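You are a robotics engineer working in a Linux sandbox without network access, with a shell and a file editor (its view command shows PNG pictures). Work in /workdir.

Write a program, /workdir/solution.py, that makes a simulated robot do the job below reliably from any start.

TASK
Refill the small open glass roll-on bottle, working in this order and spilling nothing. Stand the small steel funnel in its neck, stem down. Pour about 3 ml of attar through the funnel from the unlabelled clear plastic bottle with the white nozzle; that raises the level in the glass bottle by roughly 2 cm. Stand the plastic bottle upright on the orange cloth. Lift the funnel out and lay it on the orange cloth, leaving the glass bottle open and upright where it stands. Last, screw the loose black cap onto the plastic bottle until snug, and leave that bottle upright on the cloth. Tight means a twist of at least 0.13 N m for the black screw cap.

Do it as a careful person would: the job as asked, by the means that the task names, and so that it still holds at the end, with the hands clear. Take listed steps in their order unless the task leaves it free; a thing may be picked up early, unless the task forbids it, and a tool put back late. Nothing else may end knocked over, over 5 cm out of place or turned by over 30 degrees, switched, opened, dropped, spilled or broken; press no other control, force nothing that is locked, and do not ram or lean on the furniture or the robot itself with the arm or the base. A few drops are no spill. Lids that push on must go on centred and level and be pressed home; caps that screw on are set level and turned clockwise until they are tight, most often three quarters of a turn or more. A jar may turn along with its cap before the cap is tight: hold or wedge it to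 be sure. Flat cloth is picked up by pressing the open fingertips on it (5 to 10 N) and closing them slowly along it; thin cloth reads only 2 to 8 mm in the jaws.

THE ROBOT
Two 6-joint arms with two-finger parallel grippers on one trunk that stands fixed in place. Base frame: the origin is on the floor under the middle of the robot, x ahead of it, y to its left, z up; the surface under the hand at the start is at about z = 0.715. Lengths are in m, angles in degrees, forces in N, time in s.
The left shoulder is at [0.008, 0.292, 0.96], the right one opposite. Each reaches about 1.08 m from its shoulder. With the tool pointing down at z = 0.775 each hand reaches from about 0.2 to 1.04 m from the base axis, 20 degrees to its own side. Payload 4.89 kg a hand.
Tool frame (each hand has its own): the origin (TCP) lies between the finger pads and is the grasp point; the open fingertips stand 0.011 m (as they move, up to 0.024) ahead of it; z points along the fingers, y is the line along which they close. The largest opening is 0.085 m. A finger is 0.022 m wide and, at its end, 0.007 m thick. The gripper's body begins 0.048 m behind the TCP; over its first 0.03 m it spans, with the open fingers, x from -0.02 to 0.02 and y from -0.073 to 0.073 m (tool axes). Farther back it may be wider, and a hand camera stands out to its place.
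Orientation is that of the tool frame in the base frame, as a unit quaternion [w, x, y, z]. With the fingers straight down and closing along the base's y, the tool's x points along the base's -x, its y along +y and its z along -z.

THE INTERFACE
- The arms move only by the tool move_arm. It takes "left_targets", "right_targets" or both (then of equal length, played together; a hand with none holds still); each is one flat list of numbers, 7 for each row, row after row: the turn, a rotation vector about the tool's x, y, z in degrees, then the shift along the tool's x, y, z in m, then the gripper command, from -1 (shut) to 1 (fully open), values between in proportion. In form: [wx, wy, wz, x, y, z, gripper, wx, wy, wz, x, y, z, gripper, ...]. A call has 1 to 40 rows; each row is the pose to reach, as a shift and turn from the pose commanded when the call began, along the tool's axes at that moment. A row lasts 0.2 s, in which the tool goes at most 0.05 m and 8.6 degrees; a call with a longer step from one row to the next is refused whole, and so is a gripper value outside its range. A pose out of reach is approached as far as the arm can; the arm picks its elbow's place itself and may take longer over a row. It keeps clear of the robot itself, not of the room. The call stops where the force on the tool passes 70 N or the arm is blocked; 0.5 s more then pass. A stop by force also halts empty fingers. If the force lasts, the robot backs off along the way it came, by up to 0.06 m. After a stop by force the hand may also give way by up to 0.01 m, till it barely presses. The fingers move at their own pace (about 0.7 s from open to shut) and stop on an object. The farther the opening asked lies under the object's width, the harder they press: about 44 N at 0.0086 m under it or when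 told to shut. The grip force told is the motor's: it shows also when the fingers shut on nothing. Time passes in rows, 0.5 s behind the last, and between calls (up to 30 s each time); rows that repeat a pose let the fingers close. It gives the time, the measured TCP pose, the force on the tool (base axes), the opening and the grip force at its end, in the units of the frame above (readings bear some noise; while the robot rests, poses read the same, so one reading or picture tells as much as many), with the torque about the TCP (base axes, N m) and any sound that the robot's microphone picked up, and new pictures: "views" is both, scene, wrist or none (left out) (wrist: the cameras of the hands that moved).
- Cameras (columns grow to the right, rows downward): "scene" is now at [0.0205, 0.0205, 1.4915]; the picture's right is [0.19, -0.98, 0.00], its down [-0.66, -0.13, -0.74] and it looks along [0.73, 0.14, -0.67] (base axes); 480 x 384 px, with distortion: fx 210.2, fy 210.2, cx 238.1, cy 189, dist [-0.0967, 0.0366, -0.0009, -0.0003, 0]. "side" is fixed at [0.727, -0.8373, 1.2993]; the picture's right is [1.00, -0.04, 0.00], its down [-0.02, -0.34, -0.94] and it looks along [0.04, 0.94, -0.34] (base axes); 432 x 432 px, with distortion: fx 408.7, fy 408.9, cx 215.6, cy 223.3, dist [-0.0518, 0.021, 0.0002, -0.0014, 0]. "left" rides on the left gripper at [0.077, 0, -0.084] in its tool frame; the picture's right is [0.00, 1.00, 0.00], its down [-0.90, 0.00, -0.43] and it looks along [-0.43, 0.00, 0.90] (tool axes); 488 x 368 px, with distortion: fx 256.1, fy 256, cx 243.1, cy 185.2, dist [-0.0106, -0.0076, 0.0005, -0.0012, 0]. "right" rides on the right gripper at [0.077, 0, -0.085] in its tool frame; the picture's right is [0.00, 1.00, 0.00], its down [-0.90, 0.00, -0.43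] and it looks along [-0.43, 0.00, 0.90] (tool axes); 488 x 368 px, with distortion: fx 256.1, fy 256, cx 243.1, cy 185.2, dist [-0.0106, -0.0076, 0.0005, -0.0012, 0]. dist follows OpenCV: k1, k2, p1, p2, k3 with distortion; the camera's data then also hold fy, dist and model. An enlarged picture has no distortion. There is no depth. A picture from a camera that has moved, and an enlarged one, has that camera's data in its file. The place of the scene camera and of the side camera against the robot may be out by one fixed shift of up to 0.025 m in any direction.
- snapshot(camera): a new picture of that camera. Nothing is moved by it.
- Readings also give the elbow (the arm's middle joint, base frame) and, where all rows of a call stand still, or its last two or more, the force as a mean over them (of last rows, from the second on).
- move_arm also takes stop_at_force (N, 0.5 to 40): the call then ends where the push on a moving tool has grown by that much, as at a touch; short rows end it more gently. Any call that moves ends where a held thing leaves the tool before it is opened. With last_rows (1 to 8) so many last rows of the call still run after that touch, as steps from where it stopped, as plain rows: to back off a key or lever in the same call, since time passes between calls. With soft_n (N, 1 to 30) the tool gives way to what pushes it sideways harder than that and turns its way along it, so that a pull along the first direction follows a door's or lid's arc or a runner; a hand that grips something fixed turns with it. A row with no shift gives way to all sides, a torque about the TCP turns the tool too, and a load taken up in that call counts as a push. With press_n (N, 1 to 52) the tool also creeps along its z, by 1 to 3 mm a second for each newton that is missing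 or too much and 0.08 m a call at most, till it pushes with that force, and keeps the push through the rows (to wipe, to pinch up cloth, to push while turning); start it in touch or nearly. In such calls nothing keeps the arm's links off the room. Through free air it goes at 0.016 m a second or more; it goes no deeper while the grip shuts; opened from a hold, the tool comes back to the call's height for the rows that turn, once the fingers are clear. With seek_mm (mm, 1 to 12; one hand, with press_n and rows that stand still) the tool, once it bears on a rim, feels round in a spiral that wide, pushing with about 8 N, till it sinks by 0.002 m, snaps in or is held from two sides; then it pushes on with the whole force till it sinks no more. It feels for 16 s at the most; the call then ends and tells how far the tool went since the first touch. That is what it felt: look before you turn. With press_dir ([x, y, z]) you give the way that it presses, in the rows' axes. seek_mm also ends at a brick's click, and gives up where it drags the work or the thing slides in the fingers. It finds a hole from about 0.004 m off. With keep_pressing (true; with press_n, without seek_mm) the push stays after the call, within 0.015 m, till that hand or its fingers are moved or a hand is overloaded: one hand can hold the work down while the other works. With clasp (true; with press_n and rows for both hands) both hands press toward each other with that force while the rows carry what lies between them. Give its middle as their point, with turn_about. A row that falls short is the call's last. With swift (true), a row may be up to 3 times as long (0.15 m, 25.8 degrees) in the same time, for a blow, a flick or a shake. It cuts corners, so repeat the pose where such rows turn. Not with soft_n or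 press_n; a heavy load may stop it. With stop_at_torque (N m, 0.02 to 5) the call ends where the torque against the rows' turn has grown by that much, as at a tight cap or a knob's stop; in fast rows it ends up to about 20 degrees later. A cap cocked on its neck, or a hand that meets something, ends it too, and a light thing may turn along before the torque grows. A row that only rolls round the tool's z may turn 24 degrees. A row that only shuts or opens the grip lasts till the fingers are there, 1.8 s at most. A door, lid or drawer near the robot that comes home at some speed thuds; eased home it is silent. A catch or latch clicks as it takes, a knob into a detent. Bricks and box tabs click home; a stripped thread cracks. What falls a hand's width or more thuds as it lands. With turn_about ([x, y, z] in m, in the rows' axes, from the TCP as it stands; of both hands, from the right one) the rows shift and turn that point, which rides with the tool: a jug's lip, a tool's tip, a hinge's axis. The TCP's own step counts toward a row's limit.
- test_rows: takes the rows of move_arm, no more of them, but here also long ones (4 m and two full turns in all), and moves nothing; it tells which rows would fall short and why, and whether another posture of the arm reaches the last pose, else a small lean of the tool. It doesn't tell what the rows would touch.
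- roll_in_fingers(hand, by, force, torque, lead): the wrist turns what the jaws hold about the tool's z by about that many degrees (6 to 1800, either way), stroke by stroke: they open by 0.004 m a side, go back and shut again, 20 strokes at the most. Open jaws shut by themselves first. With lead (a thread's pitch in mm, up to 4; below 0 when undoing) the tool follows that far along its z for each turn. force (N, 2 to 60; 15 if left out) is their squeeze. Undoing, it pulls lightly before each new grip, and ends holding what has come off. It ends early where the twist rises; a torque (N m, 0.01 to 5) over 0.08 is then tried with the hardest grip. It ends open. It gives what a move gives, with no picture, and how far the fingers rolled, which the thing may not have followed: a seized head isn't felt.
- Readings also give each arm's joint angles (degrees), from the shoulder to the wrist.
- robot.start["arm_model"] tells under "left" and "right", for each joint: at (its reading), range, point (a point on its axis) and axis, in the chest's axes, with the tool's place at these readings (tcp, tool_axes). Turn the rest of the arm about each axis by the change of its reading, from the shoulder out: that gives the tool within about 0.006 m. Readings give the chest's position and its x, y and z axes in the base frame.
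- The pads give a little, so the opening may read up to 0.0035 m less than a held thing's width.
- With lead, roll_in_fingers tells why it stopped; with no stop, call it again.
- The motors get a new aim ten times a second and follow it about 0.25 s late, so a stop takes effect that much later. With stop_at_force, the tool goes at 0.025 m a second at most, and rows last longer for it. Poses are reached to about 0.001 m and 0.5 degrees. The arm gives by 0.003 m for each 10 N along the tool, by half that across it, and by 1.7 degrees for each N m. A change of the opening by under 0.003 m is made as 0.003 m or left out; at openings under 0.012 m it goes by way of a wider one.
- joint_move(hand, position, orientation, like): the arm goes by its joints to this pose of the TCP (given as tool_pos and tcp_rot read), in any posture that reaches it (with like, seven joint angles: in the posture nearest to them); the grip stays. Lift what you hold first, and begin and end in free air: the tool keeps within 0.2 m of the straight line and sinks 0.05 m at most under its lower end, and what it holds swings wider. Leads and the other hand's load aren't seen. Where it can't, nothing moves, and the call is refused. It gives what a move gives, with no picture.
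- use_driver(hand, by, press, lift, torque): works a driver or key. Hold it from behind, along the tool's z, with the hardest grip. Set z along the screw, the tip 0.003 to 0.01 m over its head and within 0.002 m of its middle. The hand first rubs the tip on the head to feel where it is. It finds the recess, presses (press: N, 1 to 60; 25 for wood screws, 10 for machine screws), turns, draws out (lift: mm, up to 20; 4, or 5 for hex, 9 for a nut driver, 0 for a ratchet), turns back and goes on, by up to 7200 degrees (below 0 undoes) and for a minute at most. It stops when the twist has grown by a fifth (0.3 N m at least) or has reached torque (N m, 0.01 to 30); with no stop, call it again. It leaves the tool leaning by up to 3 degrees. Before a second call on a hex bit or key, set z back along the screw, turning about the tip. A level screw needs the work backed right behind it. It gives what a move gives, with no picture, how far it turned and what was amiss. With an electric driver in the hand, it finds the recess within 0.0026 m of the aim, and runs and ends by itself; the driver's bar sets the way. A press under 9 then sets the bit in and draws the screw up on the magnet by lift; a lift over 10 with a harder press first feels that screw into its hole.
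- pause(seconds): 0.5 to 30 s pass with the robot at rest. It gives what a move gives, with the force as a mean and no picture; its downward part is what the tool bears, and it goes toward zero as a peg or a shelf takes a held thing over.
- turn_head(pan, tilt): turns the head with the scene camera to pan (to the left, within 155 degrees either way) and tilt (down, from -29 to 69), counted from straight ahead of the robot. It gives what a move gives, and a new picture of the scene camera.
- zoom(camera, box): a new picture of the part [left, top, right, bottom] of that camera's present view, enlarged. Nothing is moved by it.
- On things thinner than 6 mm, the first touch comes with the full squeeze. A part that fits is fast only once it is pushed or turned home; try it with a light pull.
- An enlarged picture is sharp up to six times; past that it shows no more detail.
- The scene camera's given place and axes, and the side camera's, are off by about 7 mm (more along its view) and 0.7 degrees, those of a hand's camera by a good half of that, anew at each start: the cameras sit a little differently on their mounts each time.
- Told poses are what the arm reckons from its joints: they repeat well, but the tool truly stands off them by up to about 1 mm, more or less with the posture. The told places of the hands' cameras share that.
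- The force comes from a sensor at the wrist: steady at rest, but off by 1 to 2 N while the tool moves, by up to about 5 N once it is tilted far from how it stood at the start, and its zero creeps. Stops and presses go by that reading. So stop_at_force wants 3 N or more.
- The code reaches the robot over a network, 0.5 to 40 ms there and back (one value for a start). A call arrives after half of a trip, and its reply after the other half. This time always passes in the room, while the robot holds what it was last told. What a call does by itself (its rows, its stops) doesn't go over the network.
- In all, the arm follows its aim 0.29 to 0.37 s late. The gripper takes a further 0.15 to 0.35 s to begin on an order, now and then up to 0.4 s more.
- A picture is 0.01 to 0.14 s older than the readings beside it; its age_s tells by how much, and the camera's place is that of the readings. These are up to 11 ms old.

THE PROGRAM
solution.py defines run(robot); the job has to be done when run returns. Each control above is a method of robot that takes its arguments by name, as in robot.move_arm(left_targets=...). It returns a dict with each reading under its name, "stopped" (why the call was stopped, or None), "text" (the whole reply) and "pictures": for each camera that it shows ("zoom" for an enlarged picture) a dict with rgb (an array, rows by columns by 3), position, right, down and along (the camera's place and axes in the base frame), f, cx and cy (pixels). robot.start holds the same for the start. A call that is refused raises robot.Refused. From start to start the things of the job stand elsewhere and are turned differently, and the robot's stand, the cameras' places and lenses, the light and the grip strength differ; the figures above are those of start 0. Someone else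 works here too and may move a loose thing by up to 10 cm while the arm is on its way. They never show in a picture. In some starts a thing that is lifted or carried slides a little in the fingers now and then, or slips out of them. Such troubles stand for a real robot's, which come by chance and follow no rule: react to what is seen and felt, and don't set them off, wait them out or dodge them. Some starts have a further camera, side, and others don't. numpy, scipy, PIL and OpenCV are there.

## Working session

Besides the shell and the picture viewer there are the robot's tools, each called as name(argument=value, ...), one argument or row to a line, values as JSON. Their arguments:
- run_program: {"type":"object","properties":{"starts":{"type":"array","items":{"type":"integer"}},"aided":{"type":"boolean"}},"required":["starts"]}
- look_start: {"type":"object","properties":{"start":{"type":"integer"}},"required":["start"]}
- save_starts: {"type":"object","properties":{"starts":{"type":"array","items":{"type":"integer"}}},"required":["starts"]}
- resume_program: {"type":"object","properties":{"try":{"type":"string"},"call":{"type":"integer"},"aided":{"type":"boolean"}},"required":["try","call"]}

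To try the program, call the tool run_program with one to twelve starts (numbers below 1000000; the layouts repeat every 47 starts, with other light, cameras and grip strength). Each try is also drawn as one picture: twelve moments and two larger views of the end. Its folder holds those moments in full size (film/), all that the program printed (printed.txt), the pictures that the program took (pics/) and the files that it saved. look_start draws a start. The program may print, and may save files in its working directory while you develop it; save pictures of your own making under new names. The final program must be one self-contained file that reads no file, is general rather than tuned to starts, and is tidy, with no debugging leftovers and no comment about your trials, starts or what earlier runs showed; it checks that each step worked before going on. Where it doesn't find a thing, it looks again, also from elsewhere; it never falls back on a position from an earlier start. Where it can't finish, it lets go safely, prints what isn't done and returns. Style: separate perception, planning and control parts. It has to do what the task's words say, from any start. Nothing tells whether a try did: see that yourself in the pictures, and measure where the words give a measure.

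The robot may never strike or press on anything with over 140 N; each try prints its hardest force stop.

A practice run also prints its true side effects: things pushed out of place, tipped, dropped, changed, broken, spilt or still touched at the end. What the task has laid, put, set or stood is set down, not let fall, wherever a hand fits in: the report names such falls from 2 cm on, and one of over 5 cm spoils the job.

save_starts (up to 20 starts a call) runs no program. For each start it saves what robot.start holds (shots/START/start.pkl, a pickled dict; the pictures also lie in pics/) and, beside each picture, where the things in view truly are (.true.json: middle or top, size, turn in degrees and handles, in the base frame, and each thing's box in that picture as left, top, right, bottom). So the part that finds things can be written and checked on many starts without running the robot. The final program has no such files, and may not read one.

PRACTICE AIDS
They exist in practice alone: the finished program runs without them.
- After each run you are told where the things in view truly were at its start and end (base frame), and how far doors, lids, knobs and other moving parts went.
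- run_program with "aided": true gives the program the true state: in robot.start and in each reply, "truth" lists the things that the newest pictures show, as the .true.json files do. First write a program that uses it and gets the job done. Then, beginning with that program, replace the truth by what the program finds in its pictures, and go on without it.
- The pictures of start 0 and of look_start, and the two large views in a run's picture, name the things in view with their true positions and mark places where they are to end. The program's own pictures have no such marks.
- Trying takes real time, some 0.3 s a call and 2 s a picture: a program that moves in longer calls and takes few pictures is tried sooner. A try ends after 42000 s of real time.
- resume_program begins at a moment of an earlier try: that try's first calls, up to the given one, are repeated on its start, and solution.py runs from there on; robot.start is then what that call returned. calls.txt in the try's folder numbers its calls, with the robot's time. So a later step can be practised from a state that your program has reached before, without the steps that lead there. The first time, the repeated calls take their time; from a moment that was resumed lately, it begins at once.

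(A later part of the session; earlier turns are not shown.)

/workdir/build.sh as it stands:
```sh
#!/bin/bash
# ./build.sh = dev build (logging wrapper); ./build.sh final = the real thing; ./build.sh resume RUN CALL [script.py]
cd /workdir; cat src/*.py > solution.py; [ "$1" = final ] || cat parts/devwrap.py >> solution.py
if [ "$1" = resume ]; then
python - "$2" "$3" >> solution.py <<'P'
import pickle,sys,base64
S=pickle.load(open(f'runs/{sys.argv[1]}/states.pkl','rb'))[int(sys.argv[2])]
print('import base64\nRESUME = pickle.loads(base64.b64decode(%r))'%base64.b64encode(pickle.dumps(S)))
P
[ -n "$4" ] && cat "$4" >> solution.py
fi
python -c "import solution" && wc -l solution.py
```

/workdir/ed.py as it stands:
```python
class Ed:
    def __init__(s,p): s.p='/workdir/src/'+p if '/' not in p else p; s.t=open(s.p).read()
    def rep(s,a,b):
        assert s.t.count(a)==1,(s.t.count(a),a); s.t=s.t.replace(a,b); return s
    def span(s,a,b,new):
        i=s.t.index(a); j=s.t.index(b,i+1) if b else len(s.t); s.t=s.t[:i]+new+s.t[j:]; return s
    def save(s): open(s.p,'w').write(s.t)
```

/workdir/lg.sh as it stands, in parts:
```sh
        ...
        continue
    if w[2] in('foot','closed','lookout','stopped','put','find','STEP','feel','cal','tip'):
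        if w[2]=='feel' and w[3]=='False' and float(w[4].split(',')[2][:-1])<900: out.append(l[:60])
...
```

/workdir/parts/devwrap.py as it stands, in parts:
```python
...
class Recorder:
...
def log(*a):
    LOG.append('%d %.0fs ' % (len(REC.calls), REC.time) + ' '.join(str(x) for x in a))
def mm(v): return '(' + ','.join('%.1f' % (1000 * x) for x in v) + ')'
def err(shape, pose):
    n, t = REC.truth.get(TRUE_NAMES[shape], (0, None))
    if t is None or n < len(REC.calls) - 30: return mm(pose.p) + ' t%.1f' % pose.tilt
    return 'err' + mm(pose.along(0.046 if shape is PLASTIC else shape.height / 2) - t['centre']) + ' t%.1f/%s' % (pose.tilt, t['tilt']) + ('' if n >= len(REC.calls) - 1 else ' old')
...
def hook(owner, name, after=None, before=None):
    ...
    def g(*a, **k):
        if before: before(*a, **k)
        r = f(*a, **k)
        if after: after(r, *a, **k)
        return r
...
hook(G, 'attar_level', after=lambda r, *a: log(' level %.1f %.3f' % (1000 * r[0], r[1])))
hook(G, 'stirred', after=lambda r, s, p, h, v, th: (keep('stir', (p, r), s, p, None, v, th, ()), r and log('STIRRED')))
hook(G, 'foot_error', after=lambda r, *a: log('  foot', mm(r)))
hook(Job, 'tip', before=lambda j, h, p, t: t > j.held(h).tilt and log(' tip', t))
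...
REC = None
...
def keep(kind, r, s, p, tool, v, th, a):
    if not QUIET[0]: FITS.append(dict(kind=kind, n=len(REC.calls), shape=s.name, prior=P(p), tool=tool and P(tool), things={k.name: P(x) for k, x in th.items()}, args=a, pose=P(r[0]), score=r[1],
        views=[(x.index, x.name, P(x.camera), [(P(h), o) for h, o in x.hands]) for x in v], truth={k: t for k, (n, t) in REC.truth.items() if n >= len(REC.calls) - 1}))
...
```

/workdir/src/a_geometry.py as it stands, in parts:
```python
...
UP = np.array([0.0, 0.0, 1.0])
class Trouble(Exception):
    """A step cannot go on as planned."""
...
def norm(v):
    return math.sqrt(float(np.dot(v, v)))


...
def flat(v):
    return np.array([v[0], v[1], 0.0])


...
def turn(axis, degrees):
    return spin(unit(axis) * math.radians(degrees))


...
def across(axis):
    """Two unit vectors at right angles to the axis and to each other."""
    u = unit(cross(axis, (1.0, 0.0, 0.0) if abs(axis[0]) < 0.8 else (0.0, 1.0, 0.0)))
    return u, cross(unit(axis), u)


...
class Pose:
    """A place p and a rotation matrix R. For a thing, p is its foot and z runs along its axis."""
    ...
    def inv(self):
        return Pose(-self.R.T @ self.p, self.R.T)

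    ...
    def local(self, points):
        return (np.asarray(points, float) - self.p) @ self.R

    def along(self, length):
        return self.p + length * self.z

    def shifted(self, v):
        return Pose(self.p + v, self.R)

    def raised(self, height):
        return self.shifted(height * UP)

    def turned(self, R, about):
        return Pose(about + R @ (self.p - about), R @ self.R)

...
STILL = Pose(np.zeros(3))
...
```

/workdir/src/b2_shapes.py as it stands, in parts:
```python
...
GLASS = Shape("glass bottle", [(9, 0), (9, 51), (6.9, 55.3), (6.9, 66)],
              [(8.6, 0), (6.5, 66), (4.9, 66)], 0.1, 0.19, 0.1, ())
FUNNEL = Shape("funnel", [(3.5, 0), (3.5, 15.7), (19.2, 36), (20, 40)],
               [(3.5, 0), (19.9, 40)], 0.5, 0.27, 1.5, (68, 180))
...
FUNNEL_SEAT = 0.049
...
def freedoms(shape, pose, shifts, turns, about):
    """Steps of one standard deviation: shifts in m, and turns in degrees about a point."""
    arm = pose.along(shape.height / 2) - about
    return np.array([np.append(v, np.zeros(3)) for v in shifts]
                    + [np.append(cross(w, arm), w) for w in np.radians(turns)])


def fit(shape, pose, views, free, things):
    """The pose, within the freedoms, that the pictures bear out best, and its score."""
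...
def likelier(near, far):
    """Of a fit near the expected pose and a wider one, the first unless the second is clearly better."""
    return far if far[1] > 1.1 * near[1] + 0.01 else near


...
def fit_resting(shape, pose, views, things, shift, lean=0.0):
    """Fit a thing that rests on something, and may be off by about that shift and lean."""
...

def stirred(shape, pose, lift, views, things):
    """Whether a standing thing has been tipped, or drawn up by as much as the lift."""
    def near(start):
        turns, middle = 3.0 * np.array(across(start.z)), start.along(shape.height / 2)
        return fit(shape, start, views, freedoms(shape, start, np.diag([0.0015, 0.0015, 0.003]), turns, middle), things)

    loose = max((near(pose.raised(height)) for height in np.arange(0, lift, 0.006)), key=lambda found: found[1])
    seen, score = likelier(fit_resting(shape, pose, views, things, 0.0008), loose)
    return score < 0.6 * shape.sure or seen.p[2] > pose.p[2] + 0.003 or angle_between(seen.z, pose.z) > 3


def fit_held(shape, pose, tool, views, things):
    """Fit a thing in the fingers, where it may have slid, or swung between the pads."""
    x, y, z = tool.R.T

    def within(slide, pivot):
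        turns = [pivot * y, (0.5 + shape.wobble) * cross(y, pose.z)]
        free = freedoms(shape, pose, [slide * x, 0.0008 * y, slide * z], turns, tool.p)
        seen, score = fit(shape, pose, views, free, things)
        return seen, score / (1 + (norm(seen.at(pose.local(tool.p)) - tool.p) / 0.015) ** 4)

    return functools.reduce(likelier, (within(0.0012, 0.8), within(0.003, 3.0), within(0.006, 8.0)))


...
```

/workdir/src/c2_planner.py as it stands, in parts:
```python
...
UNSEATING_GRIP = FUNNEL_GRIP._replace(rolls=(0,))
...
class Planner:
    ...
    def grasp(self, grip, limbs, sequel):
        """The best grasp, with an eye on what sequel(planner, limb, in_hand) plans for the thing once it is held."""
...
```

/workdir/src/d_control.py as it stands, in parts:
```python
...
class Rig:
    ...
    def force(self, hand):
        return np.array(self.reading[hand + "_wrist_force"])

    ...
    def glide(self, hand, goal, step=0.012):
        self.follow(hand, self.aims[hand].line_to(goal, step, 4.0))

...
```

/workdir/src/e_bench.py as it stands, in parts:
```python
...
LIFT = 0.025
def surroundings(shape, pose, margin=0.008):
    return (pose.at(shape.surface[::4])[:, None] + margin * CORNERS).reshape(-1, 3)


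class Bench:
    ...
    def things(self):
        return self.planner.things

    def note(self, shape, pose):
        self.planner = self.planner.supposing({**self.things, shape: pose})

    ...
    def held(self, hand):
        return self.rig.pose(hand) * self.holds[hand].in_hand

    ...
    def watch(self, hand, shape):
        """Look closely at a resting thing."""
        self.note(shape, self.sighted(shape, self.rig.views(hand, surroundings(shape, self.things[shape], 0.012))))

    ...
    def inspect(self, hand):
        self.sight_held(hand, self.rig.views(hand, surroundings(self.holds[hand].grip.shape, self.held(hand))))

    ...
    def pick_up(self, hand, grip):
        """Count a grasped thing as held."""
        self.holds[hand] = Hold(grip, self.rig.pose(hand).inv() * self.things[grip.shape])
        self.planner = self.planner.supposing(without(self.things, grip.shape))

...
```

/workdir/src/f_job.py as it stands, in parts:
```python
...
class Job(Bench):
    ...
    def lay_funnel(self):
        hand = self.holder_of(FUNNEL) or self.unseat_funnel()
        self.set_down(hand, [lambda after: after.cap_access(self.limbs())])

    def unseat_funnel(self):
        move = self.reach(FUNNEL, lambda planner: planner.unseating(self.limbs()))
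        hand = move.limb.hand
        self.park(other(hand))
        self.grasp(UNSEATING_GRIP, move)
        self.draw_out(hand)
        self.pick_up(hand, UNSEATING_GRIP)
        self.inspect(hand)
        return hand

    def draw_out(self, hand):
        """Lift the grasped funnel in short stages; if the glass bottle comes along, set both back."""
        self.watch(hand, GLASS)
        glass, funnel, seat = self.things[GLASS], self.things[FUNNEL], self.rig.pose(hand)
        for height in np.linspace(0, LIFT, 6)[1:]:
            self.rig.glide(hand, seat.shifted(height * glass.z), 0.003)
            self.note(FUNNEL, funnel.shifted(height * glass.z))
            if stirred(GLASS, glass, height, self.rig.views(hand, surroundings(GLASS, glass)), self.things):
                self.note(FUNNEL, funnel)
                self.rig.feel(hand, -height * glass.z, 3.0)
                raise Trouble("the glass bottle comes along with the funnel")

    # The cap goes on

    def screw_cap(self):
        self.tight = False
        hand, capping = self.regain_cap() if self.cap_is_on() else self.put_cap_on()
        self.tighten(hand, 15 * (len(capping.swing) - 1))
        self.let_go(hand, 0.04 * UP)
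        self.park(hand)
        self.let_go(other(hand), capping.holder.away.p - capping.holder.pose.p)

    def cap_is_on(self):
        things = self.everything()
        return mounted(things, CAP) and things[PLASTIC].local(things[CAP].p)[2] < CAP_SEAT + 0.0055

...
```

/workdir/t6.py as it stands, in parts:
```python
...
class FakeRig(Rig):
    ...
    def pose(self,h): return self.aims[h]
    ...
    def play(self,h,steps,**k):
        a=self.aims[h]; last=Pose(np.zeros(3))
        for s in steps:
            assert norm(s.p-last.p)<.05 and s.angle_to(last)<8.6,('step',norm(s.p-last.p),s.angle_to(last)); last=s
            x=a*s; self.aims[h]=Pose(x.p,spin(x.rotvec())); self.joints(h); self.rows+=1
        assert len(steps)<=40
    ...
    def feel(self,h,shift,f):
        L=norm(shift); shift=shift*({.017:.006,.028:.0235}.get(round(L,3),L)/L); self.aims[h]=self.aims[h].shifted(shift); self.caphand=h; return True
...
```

View /workdir/v/m.png

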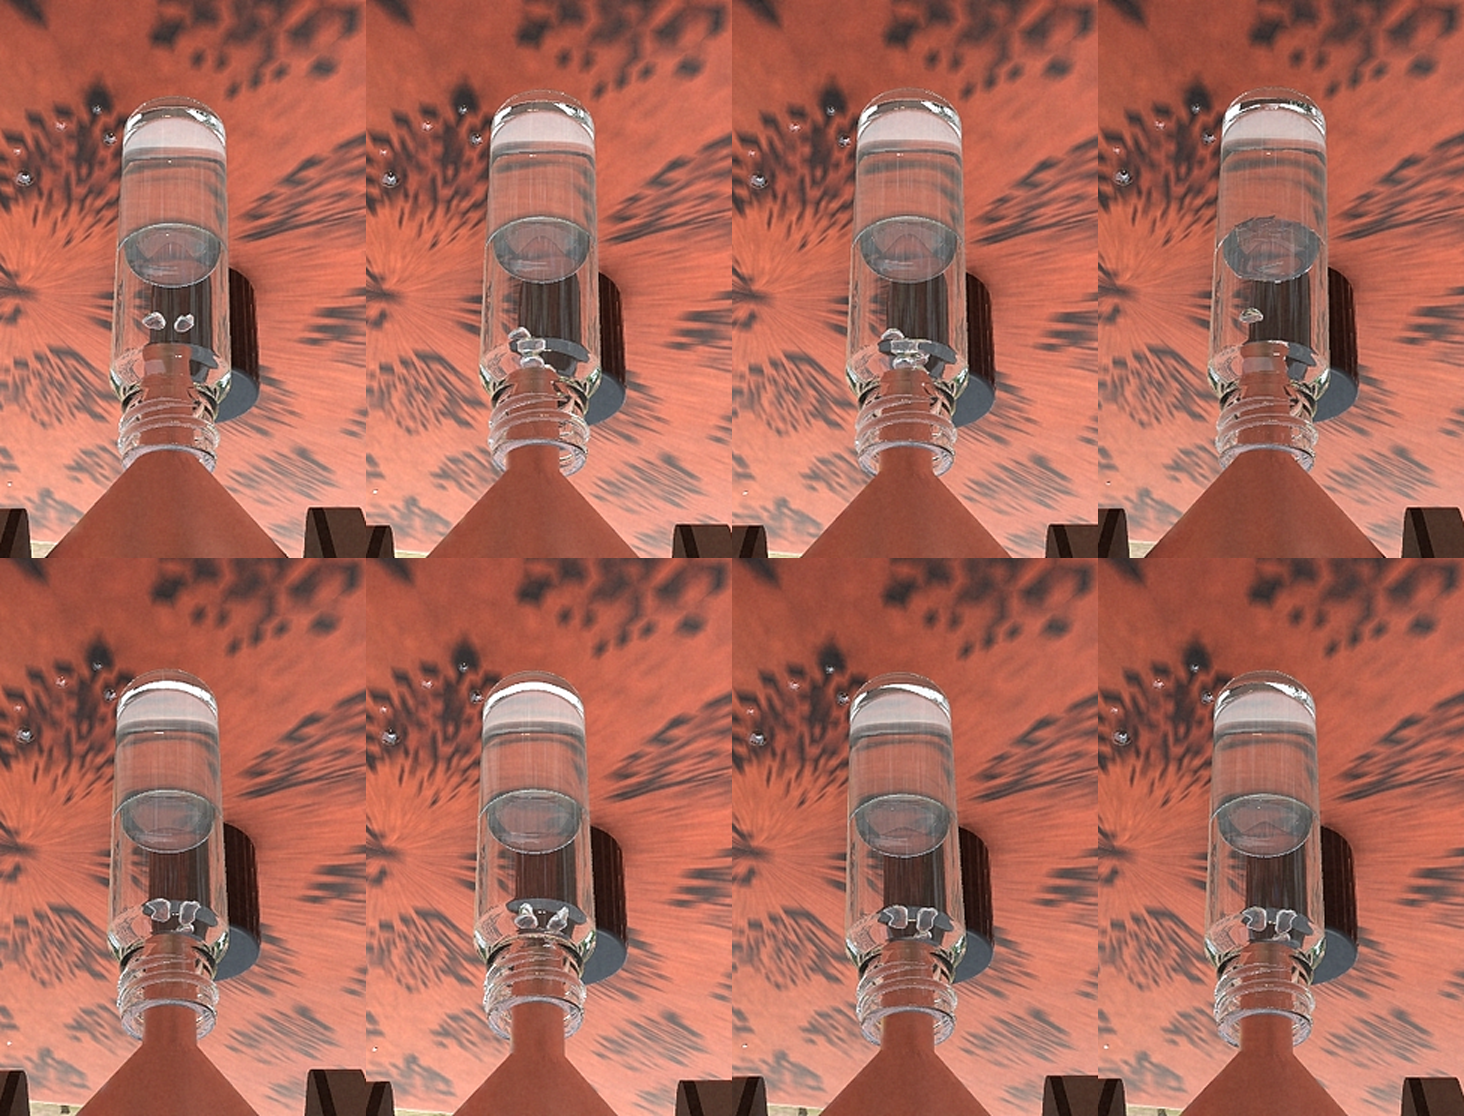

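```bash
cd /workdir && python - <<'P'
from ed import Ed
e=Ed('b2_shapes.py')
e.span('def stirred(','def fit_held(','''def fit_dragged(shape, pose, lift, views, things):
    """Fit a thing that stood at the pose, and may have been tipped, or drawn up by as much as the lift."""
    def near(start, shift, lean):
        turns, top = lean * np.array(across(start.z)), start.along(shape.height)
        return fit(shape, start, views, freedoms(shape, start, np.diag([shift, shift, 0.003]), turns, top), things)

    dragged = [near(pose.raised(height), 0.002, 5.0) for height in np.arange(0, max(lift, 0.001), 0.006)]
    return likelier(fit_resting(shape, pose, views, things, 0.0008), max(dragged, key=lambda found: found[1]))


''').save()
e=Ed('f_job.py')
e.span('    def draw_out(','    # The cap goes on','''    def draw_out(self, hand):
        """Lift the grasped funnel in short stages; whenever the glass bottle comes along, stand it back."""
        in_hand, setbacks = self.rig.pose(hand).inv() * self.things[FUNNEL], 0
        while setbacks < 12:
            tool, stood = self.rig.pose(hand), self.things[GLASS]
            self.note(FUNNEL, tool * in_hand)
            lift = stood.local(self.things[FUNNEL].p)[2] - FUNNEL_SEAT
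            views = self.rig.views(hand, surroundings(GLASS, stood))
            glass, score = fit_dragged(GLASS, stood, lift, views, self.things)
            if score < 0.6 * GLASS.sure:
                raise Trouble("the glass bottle is not seen under the funnel")
            if glass.tilt > 3.5 or glass.p[2] > stood.p[2] + 0.003:
                setbacks += 1
                self.rig.glide(hand, tool.shifted(flat(glass.p - glass.along(GLASS.height))), 0.002)
                self.rig.feel(hand, -(max(lift, 0) + 0.004) * UP, 5.0)
            elif lift > LIFT - 0.003:
                return
            elif setbacks < 8:
                self.note(GLASS, Pose(flat(glass.p) + stood.p[2] * UP))
                self.rig.glide(hand, tool.raised(0.005), 0.003)
            else:
                break
        raise Trouble("the funnel does not come out of the glass bottle")

''')
e.rep("""        self.grasp(UNSEATING_GRIP, move)
        self.draw_out(hand)""","""        self.grasp(UNSEATING_GRIP, move)
        self.watch(hand, GLASS)
        self.draw_out(hand)""").save()
Ed('/workdir/parts/devwrap.py').span("hook(G, 'stirred'","hook(G, 'foot_error'","hook(G, 'fit_dragged', after=lambda r, s, p, h, v, th: (keep('stir', r, s, p, None, v, th, ()), log(' drag' if r[0].tilt < 3.5 and r[0].p[2] < p.p[2] + .003 else 'STIRRED', 'lift %.1f up %.1f' % (1000 * h, 1000 * (r[0].p[2] - p.p[2])), '%.2f' % r[1], err(s, r[0]))))\n").save()
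Ed('/workdir/lg.sh').rep("'cal','tip')","'cal','tip','drag')").save()
P
cat > x5.py <<'P'
def experiment(j):
    h = 'right'
    if h in j.holds: j.note(FUNNEL, j.held(h)); del j.holds[h]
    else: j.note(FUNNEL, j.things[FUNNEL].raised(0.005))
    j.draw_out(h); j.pick_up(h, UNSEATING_GRIP); j.inspect(h); j.lay_funnel()
P
sed -n 203,208p runs/035_start2200/calls.txt; ./build.sh resume 035_start2200 3 x5.py
```

```text
203 373.7 s move_arm
204 373.7 s zoom
205 375.1 s move_arm
206 375.1 s zoom
207 377.2 s move_arm
208 379.1 s move_arm
2066 solution.py
```

resume_program(
  try="035_start2200",
  call=206,
  aided=true,
)

```text
start 2200: the program ran to its end; ended at 408 s after 25 calls; force stops 0; side effects: vial was pushed out of place; funnel is still touched; picture: runs/037_start2200/film.png
truly, at the start (base frame, m): small steel funnel middle [1.01, -0.101, 0.865], turned -95.0 degrees; roll-on bottle middle [0.846, -0.011, 0.878], turned 157.0 degrees; cloth-covered stand middle [0.921, -0.037, 0.78], turned -90.0 degrees; plain plastic bottle middle [0.954, 0.124, 0.89], turned -69.0 degrees; orange cloth top [0.925, -0.045, 0.845], turned -90.0 degrees; tester card middle [0.62, -0.19, 0.715], turned -86.0 degrees; tester card middle [0.63, -0.29, 0.715], turned -95.0 degrees; small glass beaker middle [0.64, -0.43, 0.744], turned -90.0 degrees
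truly, at the end (base frame, m): small steel funnel middle [0.792, -0.04, 0.917], turned -93.0 degrees; roll-on bottle middle [0.787, -0.039, 0.877], turned -154.0 degrees; cloth-covered stand middle [0.921, -0.037, 0.78], turned -90.0 degrees; plain plastic bottle middle [0.855, -0.146, 0.891], turned -84.0 degrees; orange cloth top [0.925, -0.045, 0.845], turned -90.0 degrees; white nozzle middle [0.855, -0.146, 0.937], turned -84.0 degrees; black screw cap middle [0.893, 0.006, 0.858], turned -90.0 degrees; roller plug middle [0.945, -0.051, 0.851], turned 136.0 degrees; syringe plunger middle [0.684, 0.103, 0.724], slid to -0.0 (shut 0.0, open 0.058); syringe middle [0.686, 0.122, 0.724], turned -96.0 degrees; felt pen middle [0.614, 0.111, 0.719], turned 8.0 degrees; tester card middle [0.62, -0.19, 0.715], turned -86.0 degrees; black screw cap middle [0.82, 0.33, 0.808], turned -87.0 degrees; black screw cap middle [0.85, 0.42, 0.808], turned -88.0 degrees; tester card middle [0.63, -0.29, 0.715], turned -95.0 degrees; black screw cap middle [0.82, 0.51, 0.808], turned -90.0 degrees
truly, parts that move: syringe plunger slides from 0 (shut) to 58 (open) mm: -0 at the start, -0 to -0 on the way, -0 at the end
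CRASH l()
    ~~~~~~~~~~^^^
  File "solution.py", line 1752, in draw_out
    raise Trouble("the glass bottle is not seen under the funnel")
<run_path>.Trouble: the glass bottle is not seen under the funnel

25 | calls | 9 | pics | 408s | cpu 1
```

```bash
cd /workdir && grep -v "TRUTH small" runs/037_start2200/log.txt | cut -c1-150
```

```text
1 375s STIRRED lift 4.7 up 2.4 0.42 err(-0.5,-0.5,0.3) t8.2/9
2 377s TRUTH roll-on bottle [0.842, -0.015, 0.879] -> [0.838, -0.018, 0.878] 0
3 380s stopped stopped in row 11 (right hand): the force on the tool changed by as mu
3 380s  feel True (834.0,-18.6,942.2) [-0.7  0.2  0.5]
4 380s STIRRED lift 0.6 up 0.5 0.37 err(1.9,-0.1,-0.3) t4.0/0
6 383s stopped stopped in row 6 (right hand): the force on the tool changed by as muc
6 383s  feel True (829.8,-19.9,941.7) [-0.5  0.1  0.3]
7 383s STIRRED lift 0.0 up 0.5 0.39 err(3.8,0.1,-0.4) t5.0/3
8 385s TRUTH roll-on bottle [0.836, -0.018, 0.878] -> [0.832, -0.02, 0.879] 5
9 387s stopped stopped in row 6 (right hand): the force on the tool changed by as muc
9 387s  feel True (824.2,-21.5,941.6) [-0.2  0.6  0.8]
10 387s STIRRED lift -0.1 up 2.8 0.37 err(7.2,2.0,0.4) t11.4/4
11 389s TRUTH roll-on bottle [0.832, -0.02, 0.879] -> [0.824, -0.023, 0.879] 13
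12 390s stopped stopped in row 4 (right hand): the force on the tool changed by as muc
12 390s  feel True (812.1,-26.4,943.5) [-0.5  0.4  0.5]
13 390s STIRRED lift 1.8 up -0.7 0.32 err(14.6,3.9,-3.2) t11.9/13
14 393s TRUTH roll-on bottle [0.823, -0.023, 0.879] -> [0.811, -0.028, 0.879] 12
15 395s stopped stopped in row 7 (right hand): the force on the tool changed by as muc
15 395s  feel True (800.1,-31.2,943.3) [-0.5  0.1 -0.5]
16 395s STIRRED lift 1.7 up -2.2 0.29 err(27.1,5.3,-4.9) t13.3/12
17 397s TRUTH roll-on bottle [0.811, -0.028, 0.879] -> [0.797, -0.034, 0.878] 13
18 399s stopped stopped in row 7 (right hand): the force on the tool changed by as muc
18 399s  feel True (785.7,-36.5,942.8) [-0.2  0.4  0.2]
19 399s STIRRED lift 1.2 up -3.8 0.19 err(42.7,10.0,-5.3) t11.4/13
20 402s TRUTH roll-on bottle [0.798, -0.033, 0.878] -> [0.781, -0.041, 0.876] 8
21 404s stopped stopped in row 7 (right hand): the force on the tool changed by as muc
21 404s  feel True (776.4,-46.4,941.8) [-0.4  0.1  0.5]
22 404s STIRRED lift 0.2 up 7.4 0.16 err(71.0,33.7,8.1) t10.7/9
23 406s TRUTH roll-on bottle [0.781, -0.041, 0.876] -> [0.787, -0.039, 0.877] 10
24 408s stopped stopped in row 6 (right hand): the force on the tool changed by as muc
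24 408s  feel True (787.9,-41.2,942.1) [-0.7 -0.1  1.5]
25 408s STIRRED lift 0.5 up -3.8 0.09 err(59.3,31.8,-4.1) t9.6/11
25 408s TROUBLE the glass bottle is not seen under the funnel
25 408s Traceback (most recent call last):
  File "solution.py", line 2053, in run
    try: real_run(REC)
         ~~~~~~~~^^^^^
  File "solution.py", line 1923, in run
    Job(robot).run()
    ~~~~~~~~~~~~~~^^
  File "solution.py", line 2044, in <lambda>
    if experiment: j.run = lambda: experiment(j)
                                   ~~~~~~~~~~^^^
  File "solution.py", line 2066, in experiment
    j.draw_out(h); j.pick_up(h, UNSEATING_GRIP); j.inspect(h); j.lay_funnel()
    ~~~~~~~~~~^^^
  File "solution.py", line 1752, in draw_out
    raise Trouble("the glass bottle is not seen under the funnel")
<run_path>.Trouble: the glass bottle is not seen under the funnel
```

```bash
cd /workdir && python - <<'P'
from ed import Ed
e=Ed('b2_shapes.py')
e.rep("near(pose.raised(height), 0.002, 5.0)","near(pose.raised(height), 0.0012, 5.0)").rep("likelier(fit_resting(shape, pose, views, things, 0.0008), max(dragged","likelier(fit_resting(shape, pose, views, things, 0.0012), max(dragged").save()
e=Ed('f_job.py')
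e.span('    def draw_out(','    # The cap goes on','''    def draw_out(self, hand):
        """Lift the grasped funnel in short stages; whenever the glass bottle comes along, stand it back."""
        stood, setbacks = self.things[GLASS], 0
        in_hand = self.rig.pose(hand).inv() * self.things[FUNNEL]
        while True:
            tool = self.rig.pose(hand)
            self.note(FUNNEL, tool * in_hand)
            stem = self.things[FUNNEL].p
            below, lift = Pose(flat(stem) + stood.p[2] * UP), max(stem[2] - stood.p[2] - FUNNEL_SEAT, 0.0)
            glass, score = fit_dragged(GLASS, below, lift, self.rig.views(hand, surroundings(GLASS, below)), self.things)
            standing = glass.tilt < 3.5 and glass.p[2] < stood.p[2] + 0.003 and score > 0.6 * GLASS.sure
            self.note(GLASS, glass if standing else below)
            if standing and lift > LIFT - 0.003:
                return
            if setbacks > (4 if standing else 7) or norm(below.p - stood.p) > 0.03:
                raise Trouble("the funnel does not come out of the glass bottle")
            if standing:
                self.rig.glide(hand, tool.raised(0.005), 0.003)
            else:
                setbacks += 1
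                self.rig.glide(hand, tool.shifted(flat(glass.p - stem) * (score > GLASS.sure)), 0.002)
                self.rig.feel(hand, -(lift + 0.004) * UP, 5.0)

''').save()
P
./build.sh resume 035_start2200 3 x5.py
```

```text
2065 solution.py
```

resume_program(
  try="035_start2200",
  call=206,
  aided=true,
)

```text
start 2200: the program ran to its end; ended at 409 s after 23 calls; force stops 0; side effects: none; picture: runs/038_start2200/film.png
truly, at the start (base frame, m): small steel funnel middle [1.01, -0.101, 0.865], turned -95.0 degrees; roll-on bottle middle [0.846, -0.011, 0.878], turned 157.0 degrees; cloth-covered stand middle [0.921, -0.037, 0.78], turned -90.0 degrees; plain plastic bottle middle [0.954, 0.124, 0.89], turned -69.0 degrees; orange cloth top [0.925, -0.045, 0.845], turned -90.0 degrees; tester card middle [0.62, -0.19, 0.715], turned -86.0 degrees; tester card middle [0.63, -0.29, 0.715], turned -95.0 degrees; small glass beaker middle [0.64, -0.43, 0.744], turned -90.0 degrees
truly, at the end (base frame, m): small steel funnel middle [0.98, 0.024, 0.857], turned 122.0 degrees; roll-on bottle middle [0.838, -0.018, 0.878], turned 178.0 degrees; cloth-covered stand middle [0.921, -0.037, 0.78], turned -90.0 degrees; plain plastic bottle middle [0.855, -0.146, 0.891], turned -84.0 degrees; orange cloth top [0.925, -0.045, 0.845], turned -90.0 degrees; black screw cap middle [0.893, 0.006, 0.858], turned -90.0 degrees; roller plug middle [0.945, -0.051, 0.851], turned 136.0 degrees; white nozzle middle [0.855, -0.146, 0.937], turned -84.0 degrees; black screw cap middle [0.82, 0.33, 0.808], turned -87.0 degrees; syringe plunger middle [0.684, 0.103, 0.724], slid to -0.0 (shut 0.0, open 0.058); syringe middle [0.686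, 0.122, 0.724], turned -96.0 degrees; black screw cap middle [0.85, 0.42, 0.808], turned -88.0 degrees; black screw cap middle [0.82, 0.51, 0.808], turned -90.0 degrees; attar stock bottle middle [0.82, 0.33, 0.761], turned -87.0 degrees; felt pen middle [0.614, 0.111, 0.719], turned 8.0 degrees; gold cap middle [0.65, 0.352, 0.73], turned -90.0 degrees
truly, parts that move: syringe plunger slides from 0 (shut) to 58 (open) mm: -0 at the start, -0 to -0 on the way, -0 at the end
23 | calls | 10 | pics | 409s | cpu 4
```

```bash
cd /workdir && grep -v "TRUTH small" runs/038_start2200/log.txt | cut -c1-150
```

```text
1 375s STIRRED lift 4.7 up 2.3 0.42 err(-0.4,-0.5,0.2) t8.4/9
2 377s TRUTH roll-on bottle [0.842, -0.015, 0.879] -> [0.838, -0.018, 0.878] 0
3 380s stopped stopped in row 11 (right hand): the force on the tool changed by as mu
3 380s  feel True (833.0,-19.2,941.3) [-0.5  0.1  0.4]
4 380s  drag lift 0.0 up 0.3 0.39 err(-0.1,-0.4,-0.4) t0.0/0
6 382s  drag lift 4.3 up 0.5 0.42 err(-0.2,-0.7,-0.3) t0.0/0
8 383s  drag lift 9.5 up 0.3 0.42 err(-0.3,-0.9,-0.5) t0.0/0
10 384s  drag lift 14.2 up 0.5 0.43 err(-0.1,-0.6,-0.3) t0.0/0
12 386s  drag lift 19.2 up 0.4 0.41 err(-0.5,-0.9,-0.4) t0.0/0
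14 387s  drag lift 24.2 up 0.3 0.44 err(-0.3,-0.7,-0.5) t0.0/0
15 387s  held funnel r 0.47 err(-0.3,-0.9,-0.6) t0.9/1 chg (0.2,-0.4,-1.2) 0.7
15 387s put r az40 p33 r180 m38 (958.8,8.5,871.1)
18 400s  held funnel r 0.42 err(-0.5,-1.7,-0.8) t67.9/68 chg (-2.2,1.8,0.6) 0.3
20 405s stopped stopped in row 12 (right hand): the force on the tool changed by as mu
20 405s  feel True (958.5,11.2,873.2) [-0.4 -0.1  0.2]
23 409s  rest funnel r 0.40 err(-0.1,-2.3,-0.9) t67.3/67
```

```bash
cd /workdir && cp -r src bak/038 && ./build.sh resume 032_start2200 10 x5.py
```

```text
2065 solution.py
```

resume_program(
  try="032_start2200",
  call=213,
  aided=true,
)

```text
start 2200: the program ran to its end; ended at 408 s after 24 calls; force stops 0; side effects: funnel is still touched; picture: runs/039_start2200/film.png
truly, at the start (base frame, m): small steel funnel middle [1.01, -0.101, 0.865], turned -95.0 degrees; roll-on bottle middle [0.846, -0.011, 0.878], turned 157.0 degrees; cloth-covered stand middle [0.921, -0.037, 0.78], turned -90.0 degrees; plain plastic bottle middle [0.954, 0.124, 0.89], turned -69.0 degrees; orange cloth top [0.925, -0.045, 0.845], turned -90.0 degrees; tester card middle [0.62, -0.19, 0.715], turned -86.0 degrees; tester card middle [0.63, -0.29, 0.715], turned -95.0 degrees; small glass beaker middle [0.64, -0.43, 0.744], turned -90.0 degrees
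truly, at the end (base frame, m): small steel funnel middle [0.826, -0.005, 0.917], turned -92.0 degrees; roll-on bottle middle [0.824, -0.004, 0.878], turned 169.0 degrees; cloth-covered stand middle [0.921, -0.037, 0.78], turned -90.0 degrees; plain plastic bottle middle [0.855, -0.146, 0.891], turned -84.0 degrees; orange cloth top [0.925, -0.045, 0.845], turned -90.0 degrees; black screw cap middle [0.893, 0.006, 0.858], turned -90.0 degrees; white nozzle middle [0.855, -0.146, 0.937], turned -84.0 degrees; roller plug middle [0.945, -0.051, 0.851], turned 136.0 degrees; syringe plunger middle [0.684, 0.103, 0.724], slid to -0.0 (shut 0.0, open 0.058); syringe middle [0.686, 0.122, 0.724], turned -96.0 degrees; felt pen middle [0.614, 0.111, 0.719], turned 8.0 degrees; black screw cap middle [0.82, 0.33, 0.808], turned -87.0 degrees; tester card middle [0.62, -0.19, 0.715], turned -86.0 degrees; black screw cap middle [0.85, 0.42, 0.808], turned -88.0 degrees; black screw cap middle [0.82, 0.51, 0.808], turned -90.0 degrees; attar stock bottle middle [0.82, 0.33, 0.761], turned -87.0 degrees
truly, parts that move: syringe plunger slides from 0 (shut) to 58 (open) mm: -0 at the start, -0 to -0 on the way, -0 at the end
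CRASH   ~~~~~~~~~~^^^
  File "solution.py", line 1757, in draw_out
    raise Trouble("the funnel does not come out of the glass bottle")
<run_path>.Trouble: the funnel does not come out of the glass bottle

24 | calls | 10 | pics | 408s | cpu 1
```

```bash
cd /workdir && grep -v "TRUTH small" runs/039_start2200/log.txt | cut -c1-150
```

```text
1 380s STIRRED lift 7.8 up 7.1 0.41 err(0.1,-1.0,0.1) t4.6/5
2 382s TRUTH roll-on bottle [0.843, -0.01, 0.884] -> [0.838, -0.008, 0.884] 4
3 385s TRUTH roll-on bottle [0.838, -0.008, 0.884] -> [0.838, -0.008, 0.879] 3
3 385s stopped stopped in row 13 (right hand): the force on the tool changed by as mu
3 385s  feel True (835.3,-10.7,943.5) [-0.3  0.1  1. ]
4 385s  drag lift 2.0 up 1.3 0.40 err(-0.5,-0.2,-0.6) t3.2/3
5 387s TRUTH roll-on bottle [0.838, -0.008, 0.879] -> [0.838, -0.008, 0.883] 3
6 387s STIRRED lift 6.8 up 5.6 0.41 err(0.2,-0.6,-0.3) t3.2/3
8 391s TRUTH roll-on bottle [0.835, -0.006, 0.883] -> [0.834, -0.006, 0.878] 2
8 391s stopped stopped in row 12 (right hand): the force on the tool changed by as mu
8 391s  feel True (831.9,-8.4,943.7) [-0.6  0.5  0.6]
9 391s  drag lift 2.2 up 0.2 0.38 err(2.4,0.1,-0.7) t0.1/2
10 392s TRUTH roll-on bottle [0.834, -0.006, 0.878] -> [0.835, -0.006, 0.884] 2
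11 392s STIRRED lift 7.3 up 6.1 0.42 err(-0.6,-0.7,-0.8) t1.9/2
12 394s TRUTH roll-on bottle [0.835, -0.006, 0.884] -> [0.831, -0.005, 0.883] 2
13 397s TRUTH roll-on bottle [0.831, -0.005, 0.883] -> [0.831, -0.005, 0.878] 2
13 397s stopped stopped in row 12 (right hand): the force on the tool changed by as mu
13 397s  feel True (828.4,-7.5,943.5) [-0.6  0.   0.7]
14 397s  drag lift 2.1 up 0.7 0.40 err(0.4,-0.9,-0.2) t0.1/2
15 398s TRUTH roll-on bottle [0.831, -0.005, 0.878] -> [0.831, -0.005, 0.883] 2
16 398s STIRRED lift 7.2 up 5.7 0.42 err(-0.1,-0.9,-0.2) t1.6/2
17 400s TRUTH roll-on bottle [0.831, -0.005, 0.883] -> [0.827, -0.004, 0.883] 2
18 403s TRUTH roll-on bottle [0.827, -0.004, 0.883] -> [0.827, -0.004, 0.878] 1
18 403s stopped stopped in row 12 (right hand): the force on the tool changed by as mu
18 403s  feel True (824.1,-6.7,943.5) [0.2 0.2 1.3]
19 403s  drag lift 2.1 up 1.0 0.41 err(0.3,-0.9,0.1) t0.1/1
20 404s TRUTH roll-on bottle [0.827, -0.004, 0.878] -> [0.827, -0.004, 0.883] 1
21 404s STIRRED lift 6.8 up 5.4 0.42 err(0.1,-1.0,-0.5) t1.4/1
23 408s TRUTH roll-on bottle [0.824, -0.004, 0.883] -> [0.824, -0.004, 0.878] 2
23 408s stopped stopped in row 12 (right hand): the force on the tool changed by as mu
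23 408s  feel True (821.9,-6.6,943.8) [0.  0.  0.9]
24 408s  drag lift 2.3 up 0.4 0.40 err(1.2,-0.9,-0.5) t0.1/2
24 408s TROUBLE the funnel does not come out of the glass bottle
24 408s Traceback (most recent call last):
  File "solution.py", line 2052, in run
    try: real_run(REC)
         ~~~~~~~~^^^^^
  File "solution.py", line 1922, in run
    Job(robot).run()
    ~~~~~~~~~~~~~~^^
  File "solution.py", line 2043, in <lambda>
    if experiment: j.run = lambda: experiment(j)
                                   ~~~~~~~~~~^^^
  File "solution.py", line 2065, in experiment
    j.draw_out(h); j.pick_up(h, UNSEATING_GRIP); j.inspect(h); j.lay_funnel()
    ~~~~~~~~~~^^^
  File "solution.py", line 1757, in draw_out
    raise Trouble("the funnel does not come out of the glass bottle")
<run_path>.Trouble: the funnel does not come out of the glass bottle
```

```bash
cd /workdir && tail -2 runs/039_start2200/calls.txt && cat > x6.py <<'P'
def tr(j, tag):
    v = j.rig.views('right', surroundings(GLASS, j.things[GLASS], 0.008))
    T = REC.truth; g, f = T['roll-on bottle'][1], T['small steel funnel'][1]
    log(tag, 'tool', mm(j.rig.pose('right').p - P0[0].p), 'glass', g['centre'], g['tilt'], g.get('turn'), 'fun', f['centre'], f['tilt'], j.rig.force('right'))
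    return g['centre'][2]
P0 = [None]
def test(j, tag):
    h = 'right'; tr(j, tag); j.rig.glide(h, j.rig.pose(h).raised(0.006), 0.002); z = tr(j, ' lifted')
    if z < 0.8805: return True
    j.rig.feel(h, -0.008 * UP, 3.0)
def experiment(j):
    h = 'right'; P0[0] = S = j.rig.pose(h); tr(j, 'start')
    neck = j.things[GLASS].along(0.06); down = (-S.R[2]).tolist()
    def steps(axis, angles): 
        S = j.rig.pose(h); return [S.inv() * S.turned(turn(axis, a), neck) for a in angles]
    j.rig.play(h, steps(UP, [4, 8, 12, 16, 20, 16, 12, 8, 4, 0, -4, -8, -12, -16, -20, -16, -12, -8, -4, 0, 0]), press_n=5, press_dir=down)
    if test(j, 'twisted'): return
    j.rig.play(h, [STILL] * 8, press_n=12, press_dir=down)
    if test(j, 'pressed 12'): return
    for axis in ((1, 0, 0), (0, 1, 0)):
        j.rig.play(h, steps(axis, [2, 4, 6, 8, 6, 4, 2, 0, -2, -4, -6, -8, -6, -4, -2, 0, 0]), press_n=5, press_dir=down)
        if test(j, 'rocked'): return
    j.rig.play(h, [STILL] * 8, press_n=20, press_dir=down)
    if test(j, 'pressed 20'): return
P
./build.sh resume 039_start2200 24 x6.py
```

```text
236 408.2 s move_arm
237 408.2 s zoom
2084 solution.py
```

resume_program(
  try="039_start2200",
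  call=237,
  aided=true,
)

```text
start 2200: the program ran to its end; ended at 415 s after 5 calls; force stops 0; side effects: funnel is still touched; picture: runs/040_start2200/film.png
truly, at the start (base frame, m): small steel funnel middle [1.01, -0.101, 0.865], turned -95.0 degrees; roll-on bottle middle [0.846, -0.011, 0.878], turned 157.0 degrees; cloth-covered stand middle [0.921, -0.037, 0.78], turned -90.0 degrees; plain plastic bottle middle [0.954, 0.124, 0.89], turned -69.0 degrees; orange cloth top [0.925, -0.045, 0.845], turned -90.0 degrees; tester card middle [0.62, -0.19, 0.715], turned -86.0 degrees; tester card middle [0.63, -0.29, 0.715], turned -95.0 degrees; small glass beaker middle [0.64, -0.43, 0.744], turned -90.0 degrees
truly, at the end (base frame, m): small steel funnel middle [0.825, -0.006, 0.917], turned -92.0 degrees; roll-on bottle middle [0.821, -0.005, 0.879], turned 145.0 degrees; cloth-covered stand middle [0.921, -0.037, 0.78], turned -90.0 degrees; plain plastic bottle middle [0.855, -0.146, 0.891], turned -84.0 degrees; orange cloth top [0.925, -0.045, 0.845], turned -90.0 degrees; black screw cap middle [0.893, 0.006, 0.858], turned -90.0 degrees; white nozzle middle [0.855, -0.146, 0.937], turned -84.0 degrees; roller plug middle [0.945, -0.051, 0.851], turned 136.0 degrees; syringe plunger middle [0.684, 0.103, 0.724], slid to -0.0 (shut 0.0, open 0.058); syringe middle [0.686, 0.122, 0.724], turned -96.0 degrees; felt pen middle [0.614, 0.111, 0.719], turned 8.0 degrees; black screw cap middle [0.82, 0.33, 0.808], turned -87.0 degrees; tester card middle [0.62, -0.19, 0.715], turned -86.0 degrees; black screw cap middle [0.85, 0.42, 0.808], turned -88.0 degrees; black screw cap middle [0.82, 0.51, 0.808], turned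 -90.0 degrees; attar stock bottle middle [0.82, 0.33, 0.761], turned -87.0 degrees
truly, parts that move: syringe plunger slides from 0 (shut) to 58 (open) mm: -0 at the start, -0 to -0 on the way, -0 at the end
5 | calls | 3 | pics | 415s | cpu 1
```

```bash
cd /workdir && grep -v "TRUTH" runs/040_start2200/log.txt | cut -c1-150
```

```text
1 408s start tool (0.0,0.0,0.0) glass [0.824, -0.004, 0.878] 2 None fun [0.826, -0.005, 0.917] 2 [-0.1 -0.1  0.7]
3 413s twisted tool (-0.2,0.7,-5.3) glass [0.821, -0.005, 0.879] 6 None fun [0.825, -0.005, 0.914] 3 [-0.9  0.2  4.1]
5 415s  lifted tool (-0.1,0.1,-2.6) glass [0.821, -0.005, 0.879] 5 None fun [0.825, -0.006, 0.917] 3 [-0.4  0.2 -0.5]
```

```bash
cd /workdir && python - <<'P'
t=open('/workdir/x6.py').read()
t=t[:t.index('def test(')]+'''def experiment(j):
    h = 'right'; P0[0] = S = j.rig.pose(h); down = (-S.R[2]).tolist()
    j.rig.play(h, [STILL] * 10, press_n=10, press_dir=down); tr(j, 'pressed 10')
    try: j.draw_out_from = None; j.note(FUNNEL, j.things[FUNNEL].shifted(j.rig.pose(h).p - S.p + 0.003 * UP)); j.draw_out(h)
    except Trouble: pass
'''
open('/workdir/x6.py','w').write(t)
from ed import Ed
Ed('f_job.py').rep("""                self.rig.glide(hand, tool.shifted(flat(glass.p - stem) * (score > GLASS.sure)), 0.002)
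""","""                if glass.p[2] < stood.p[2] + 0.003 and score > GLASS.sure:
                    self.rig.glide(hand, tool.shifted(flat(glass.p - stem)), 0.002)
""").save()
P
./build.sh resume 039_start2200 24 x6.py
```

```text
2072 solution.py
```

resume_program(
  try="039_start2200",
  call=237,
  aided=true,
)

```text
start 2200: the program ran to its end; ended at 423 s after 18 calls; force stops 0; side effects: funnel is still touched; picture: runs/041_start2200/film.png
truly, at the start (base frame, m): small steel funnel middle [1.01, -0.101, 0.865], turned -95.0 degrees; roll-on bottle middle [0.846, -0.011, 0.878], turned 157.0 degrees; cloth-covered stand middle [0.921, -0.037, 0.78], turned -90.0 degrees; plain plastic bottle middle [0.954, 0.124, 0.89], turned -69.0 degrees; orange cloth top [0.925, -0.045, 0.845], turned -90.0 degrees; tester card middle [0.62, -0.19, 0.715], turned -86.0 degrees; tester card middle [0.63, -0.29, 0.715], turned -95.0 degrees; small glass beaker middle [0.64, -0.43, 0.744], turned -90.0 degrees
truly, at the end (base frame, m): small steel funnel middle [0.82, -0.002, 0.938], turned -93.0 degrees; roll-on bottle middle [0.82, -0.001, 0.878], turned 159.0 degrees; cloth-covered stand middle [0.921, -0.037, 0.78], turned -90.0 degrees; plain plastic bottle middle [0.855, -0.146, 0.891], turned -84.0 degrees; orange cloth top [0.925, -0.045, 0.845], turned -90.0 degrees; black screw cap middle [0.893, 0.006, 0.858], turned -90.0 degrees; white nozzle middle [0.855, -0.146, 0.937], turned -84.0 degrees; roller plug middle [0.945, -0.051, 0.851], turned 136.0 degrees; syringe plunger middle [0.684, 0.103, 0.724], slid to -0.0 (shut 0.0, open 0.058); syringe middle [0.686, 0.122, 0.724], turned -96.0 degrees; felt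 pen middle [0.614, 0.111, 0.719], turned 8.0 degrees; black screw cap middle [0.82, 0.33, 0.808], turned -87.0 degrees; black screw cap middle [0.85, 0.42, 0.808], turned -88.0 degrees; tester card middle [0.62, -0.19, 0.715], turned -86.0 degrees; black screw cap middle [0.82, 0.51, 0.808], turned -90.0 degrees; attar stock bottle middle [0.82, 0.33, 0.761], turned -87.0 degrees
truly, parts that move: syringe plunger slides from 0 (shut) to 58 (open) mm: -0 at the start, -0 to -0 on the way, -0 at the end
18 | calls | 9 | pics | 423s | cpu 1
```

```bash
cd /workdir && grep -v "TRUTH" runs/041_start2200/log.txt | cut -c1-150
```

```text
2 411s pressed 10 tool (-0.2,0.0,-0.2) glass [0.824, -0.004, 0.878] 2 None fun [0.826, -0.005, 0.916] 1 [-1.4 -0.7  9. ]
3 411s  drag lift 4.7 up 0.1 0.39 err(1.5,-0.7,-0.4) t0.1/2
5 412s  drag lift 4.6 up 0.2 0.39 err(0.9,-0.7,-0.2) t0.1/2
7 414s STIRRED lift 7.3 up 1.4 0.40 err(-0.8,-1.2,-0.3) t6.2/6
9 417s stopped stopped in row 7 (right hand): the force on the tool changed by as muc
9 417s  feel True (814.7,-3.0,944.6) [-0.3  0.   0.7]
10 417s  drag lift 5.9 up -0.0 0.43 err(-0.4,-0.8,-0.5) t0.0/0
12 419s  drag lift 10.7 up -0.0 0.44 err(-0.3,-0.7,-0.5) t0.0/0
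14 420s  drag lift 15.3 up -0.2 0.46 err(-0.3,-0.8,-0.6) t0.0/0
16 422s  drag lift 20.2 up 0.2 0.44 err(-0.3,-0.7,-0.3) t0.0/0
18 423s  drag lift 25.3 up 0.2 0.47 err(-0.2,-0.8,-0.2) t0.0/0
```

```bash
cd /workdir && python - <<'P'
from ed import Ed
e=Ed('f_job.py')
e.span('    def draw_out(','    # The cap goes on','''    def draw_out(self, hand):
        """Lift the grasped funnel in short stages while watching the glass bottle.

        Whenever that comes along, it is stood back and the stem is pressed loose, a little harder each time.
        """
        stood, setbacks = self.things[GLASS], 0
        in_hand = self.rig.pose(hand).inv() * self.things[FUNNEL]
        while True:
            tool = self.rig.pose(hand)
            self.note(FUNNEL, tool * in_hand)
            stem = self.things[FUNNEL].p
            below, lift = Pose(flat(stem) + stood.p[2] * UP), max(stem[2] - stood.p[2] - FUNNEL_SEAT, 0.0)
            glass, score = fit_dragged(GLASS, below, lift, self.rig.views(hand, surroundings(GLASS, below)), self.things)
            grounded = score > 0.6 * GLASS.sure and glass.p[2] < stood.p[2] + 0.003
            standing = grounded and glass.tilt < 3.5
            self.note(GLASS, glass if standing else below)
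            if standing and lift > LIFT - 0.003:
                return
            if setbacks > (6 if standing else 9) or norm(below.p - stood.p) > 0.03:
                raise Trouble("the funnel does not come out of the glass bottle")
            if standing:
                self.rig.glide(hand, tool.raised(0.005), 0.003)
                continue
            setbacks += 1
            if grounded:
                self.rig.glide(hand, tool.shifted(flat(glass.p - stem)), 0.002)
            self.rig.feel(hand, -(lift + 0.01) * UP, min(4.0 + 3 * setbacks, 16.0))

''').save()
P
./build.sh resume 032_start2200 10 x5.py
```

```text
2070 solution.py
```

resume_program(
  try="032_start2200",
  call=213,
  aided=true,
)

```text
start 2200: the program ran to its end; ended at 419 s after 26 calls; force stops 0; side effects: funnel is still touched; picture: runs/042_start2200/film.png
truly, at the start (base frame, m): small steel funnel middle [1.01, -0.101, 0.865], turned -95.0 degrees; roll-on bottle middle [0.846, -0.011, 0.878], turned 157.0 degrees; cloth-covered stand middle [0.921, -0.037, 0.78], turned -90.0 degrees; plain plastic bottle middle [0.954, 0.124, 0.89], turned -69.0 degrees; orange cloth top [0.925, -0.045, 0.845], turned -90.0 degrees; tester card middle [0.62, -0.19, 0.715], turned -86.0 degrees; tester card middle [0.63, -0.29, 0.715], turned -95.0 degrees; small glass beaker middle [0.64, -0.43, 0.744], turned -90.0 degrees
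truly, at the end (base frame, m): small steel funnel middle [0.841, -0.01, 0.915], turned -93.0 degrees; roll-on bottle middle [0.839, -0.009, 0.879], turned 168.0 degrees; cloth-covered stand middle [0.921, -0.037, 0.78], turned -90.0 degrees; plain plastic bottle middle [0.855, -0.146, 0.891], turned -84.0 degrees; orange cloth top [0.925, -0.045, 0.845], turned -90.0 degrees; black screw cap middle [0.893, 0.006, 0.858], turned -90.0 degrees; white nozzle middle [0.855, -0.146, 0.937], turned -84.0 degrees; roller plug middle [0.945, -0.051, 0.851], turned 136.0 degrees; syringe plunger middle [0.684, 0.103, 0.724], slid to -0.0 (shut 0.0, open 0.058); syringe middle [0.686, 0.122, 0.724], turned -96.0 degrees; felt pen middle [0.614, 0.111, 0.719], turned 8.0 degrees; black screw cap middle [0.82, 0.33, 0.808], turned -87.0 degrees; tester card middle [0.62, -0.19, 0.715], turned -86.0 degrees; black screw cap middle [0.85, 0.42, 0.808], turned -88.0 degrees; black screw cap middle [0.82, 0.51, 0.808], turned -90.0 degrees; attar stock bottle middle [0.82, 0.33, 0.761], turned -87.0 degrees
truly, parts that move: syringe plunger slides from 0 (shut) to 58 (open) mm: -0 at the start, -0 to -0 on the way, -0 at the end
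CRASH   ~~~~~~~~~~^^^
  File "solution.py", line 1761, in draw_out
    raise Trouble("the funnel does not come out of the glass bottle")
<run_path>.Trouble: the funnel does not come out of the glass bottle

26 | calls | 13 | pics | 419s | cpu 2
```

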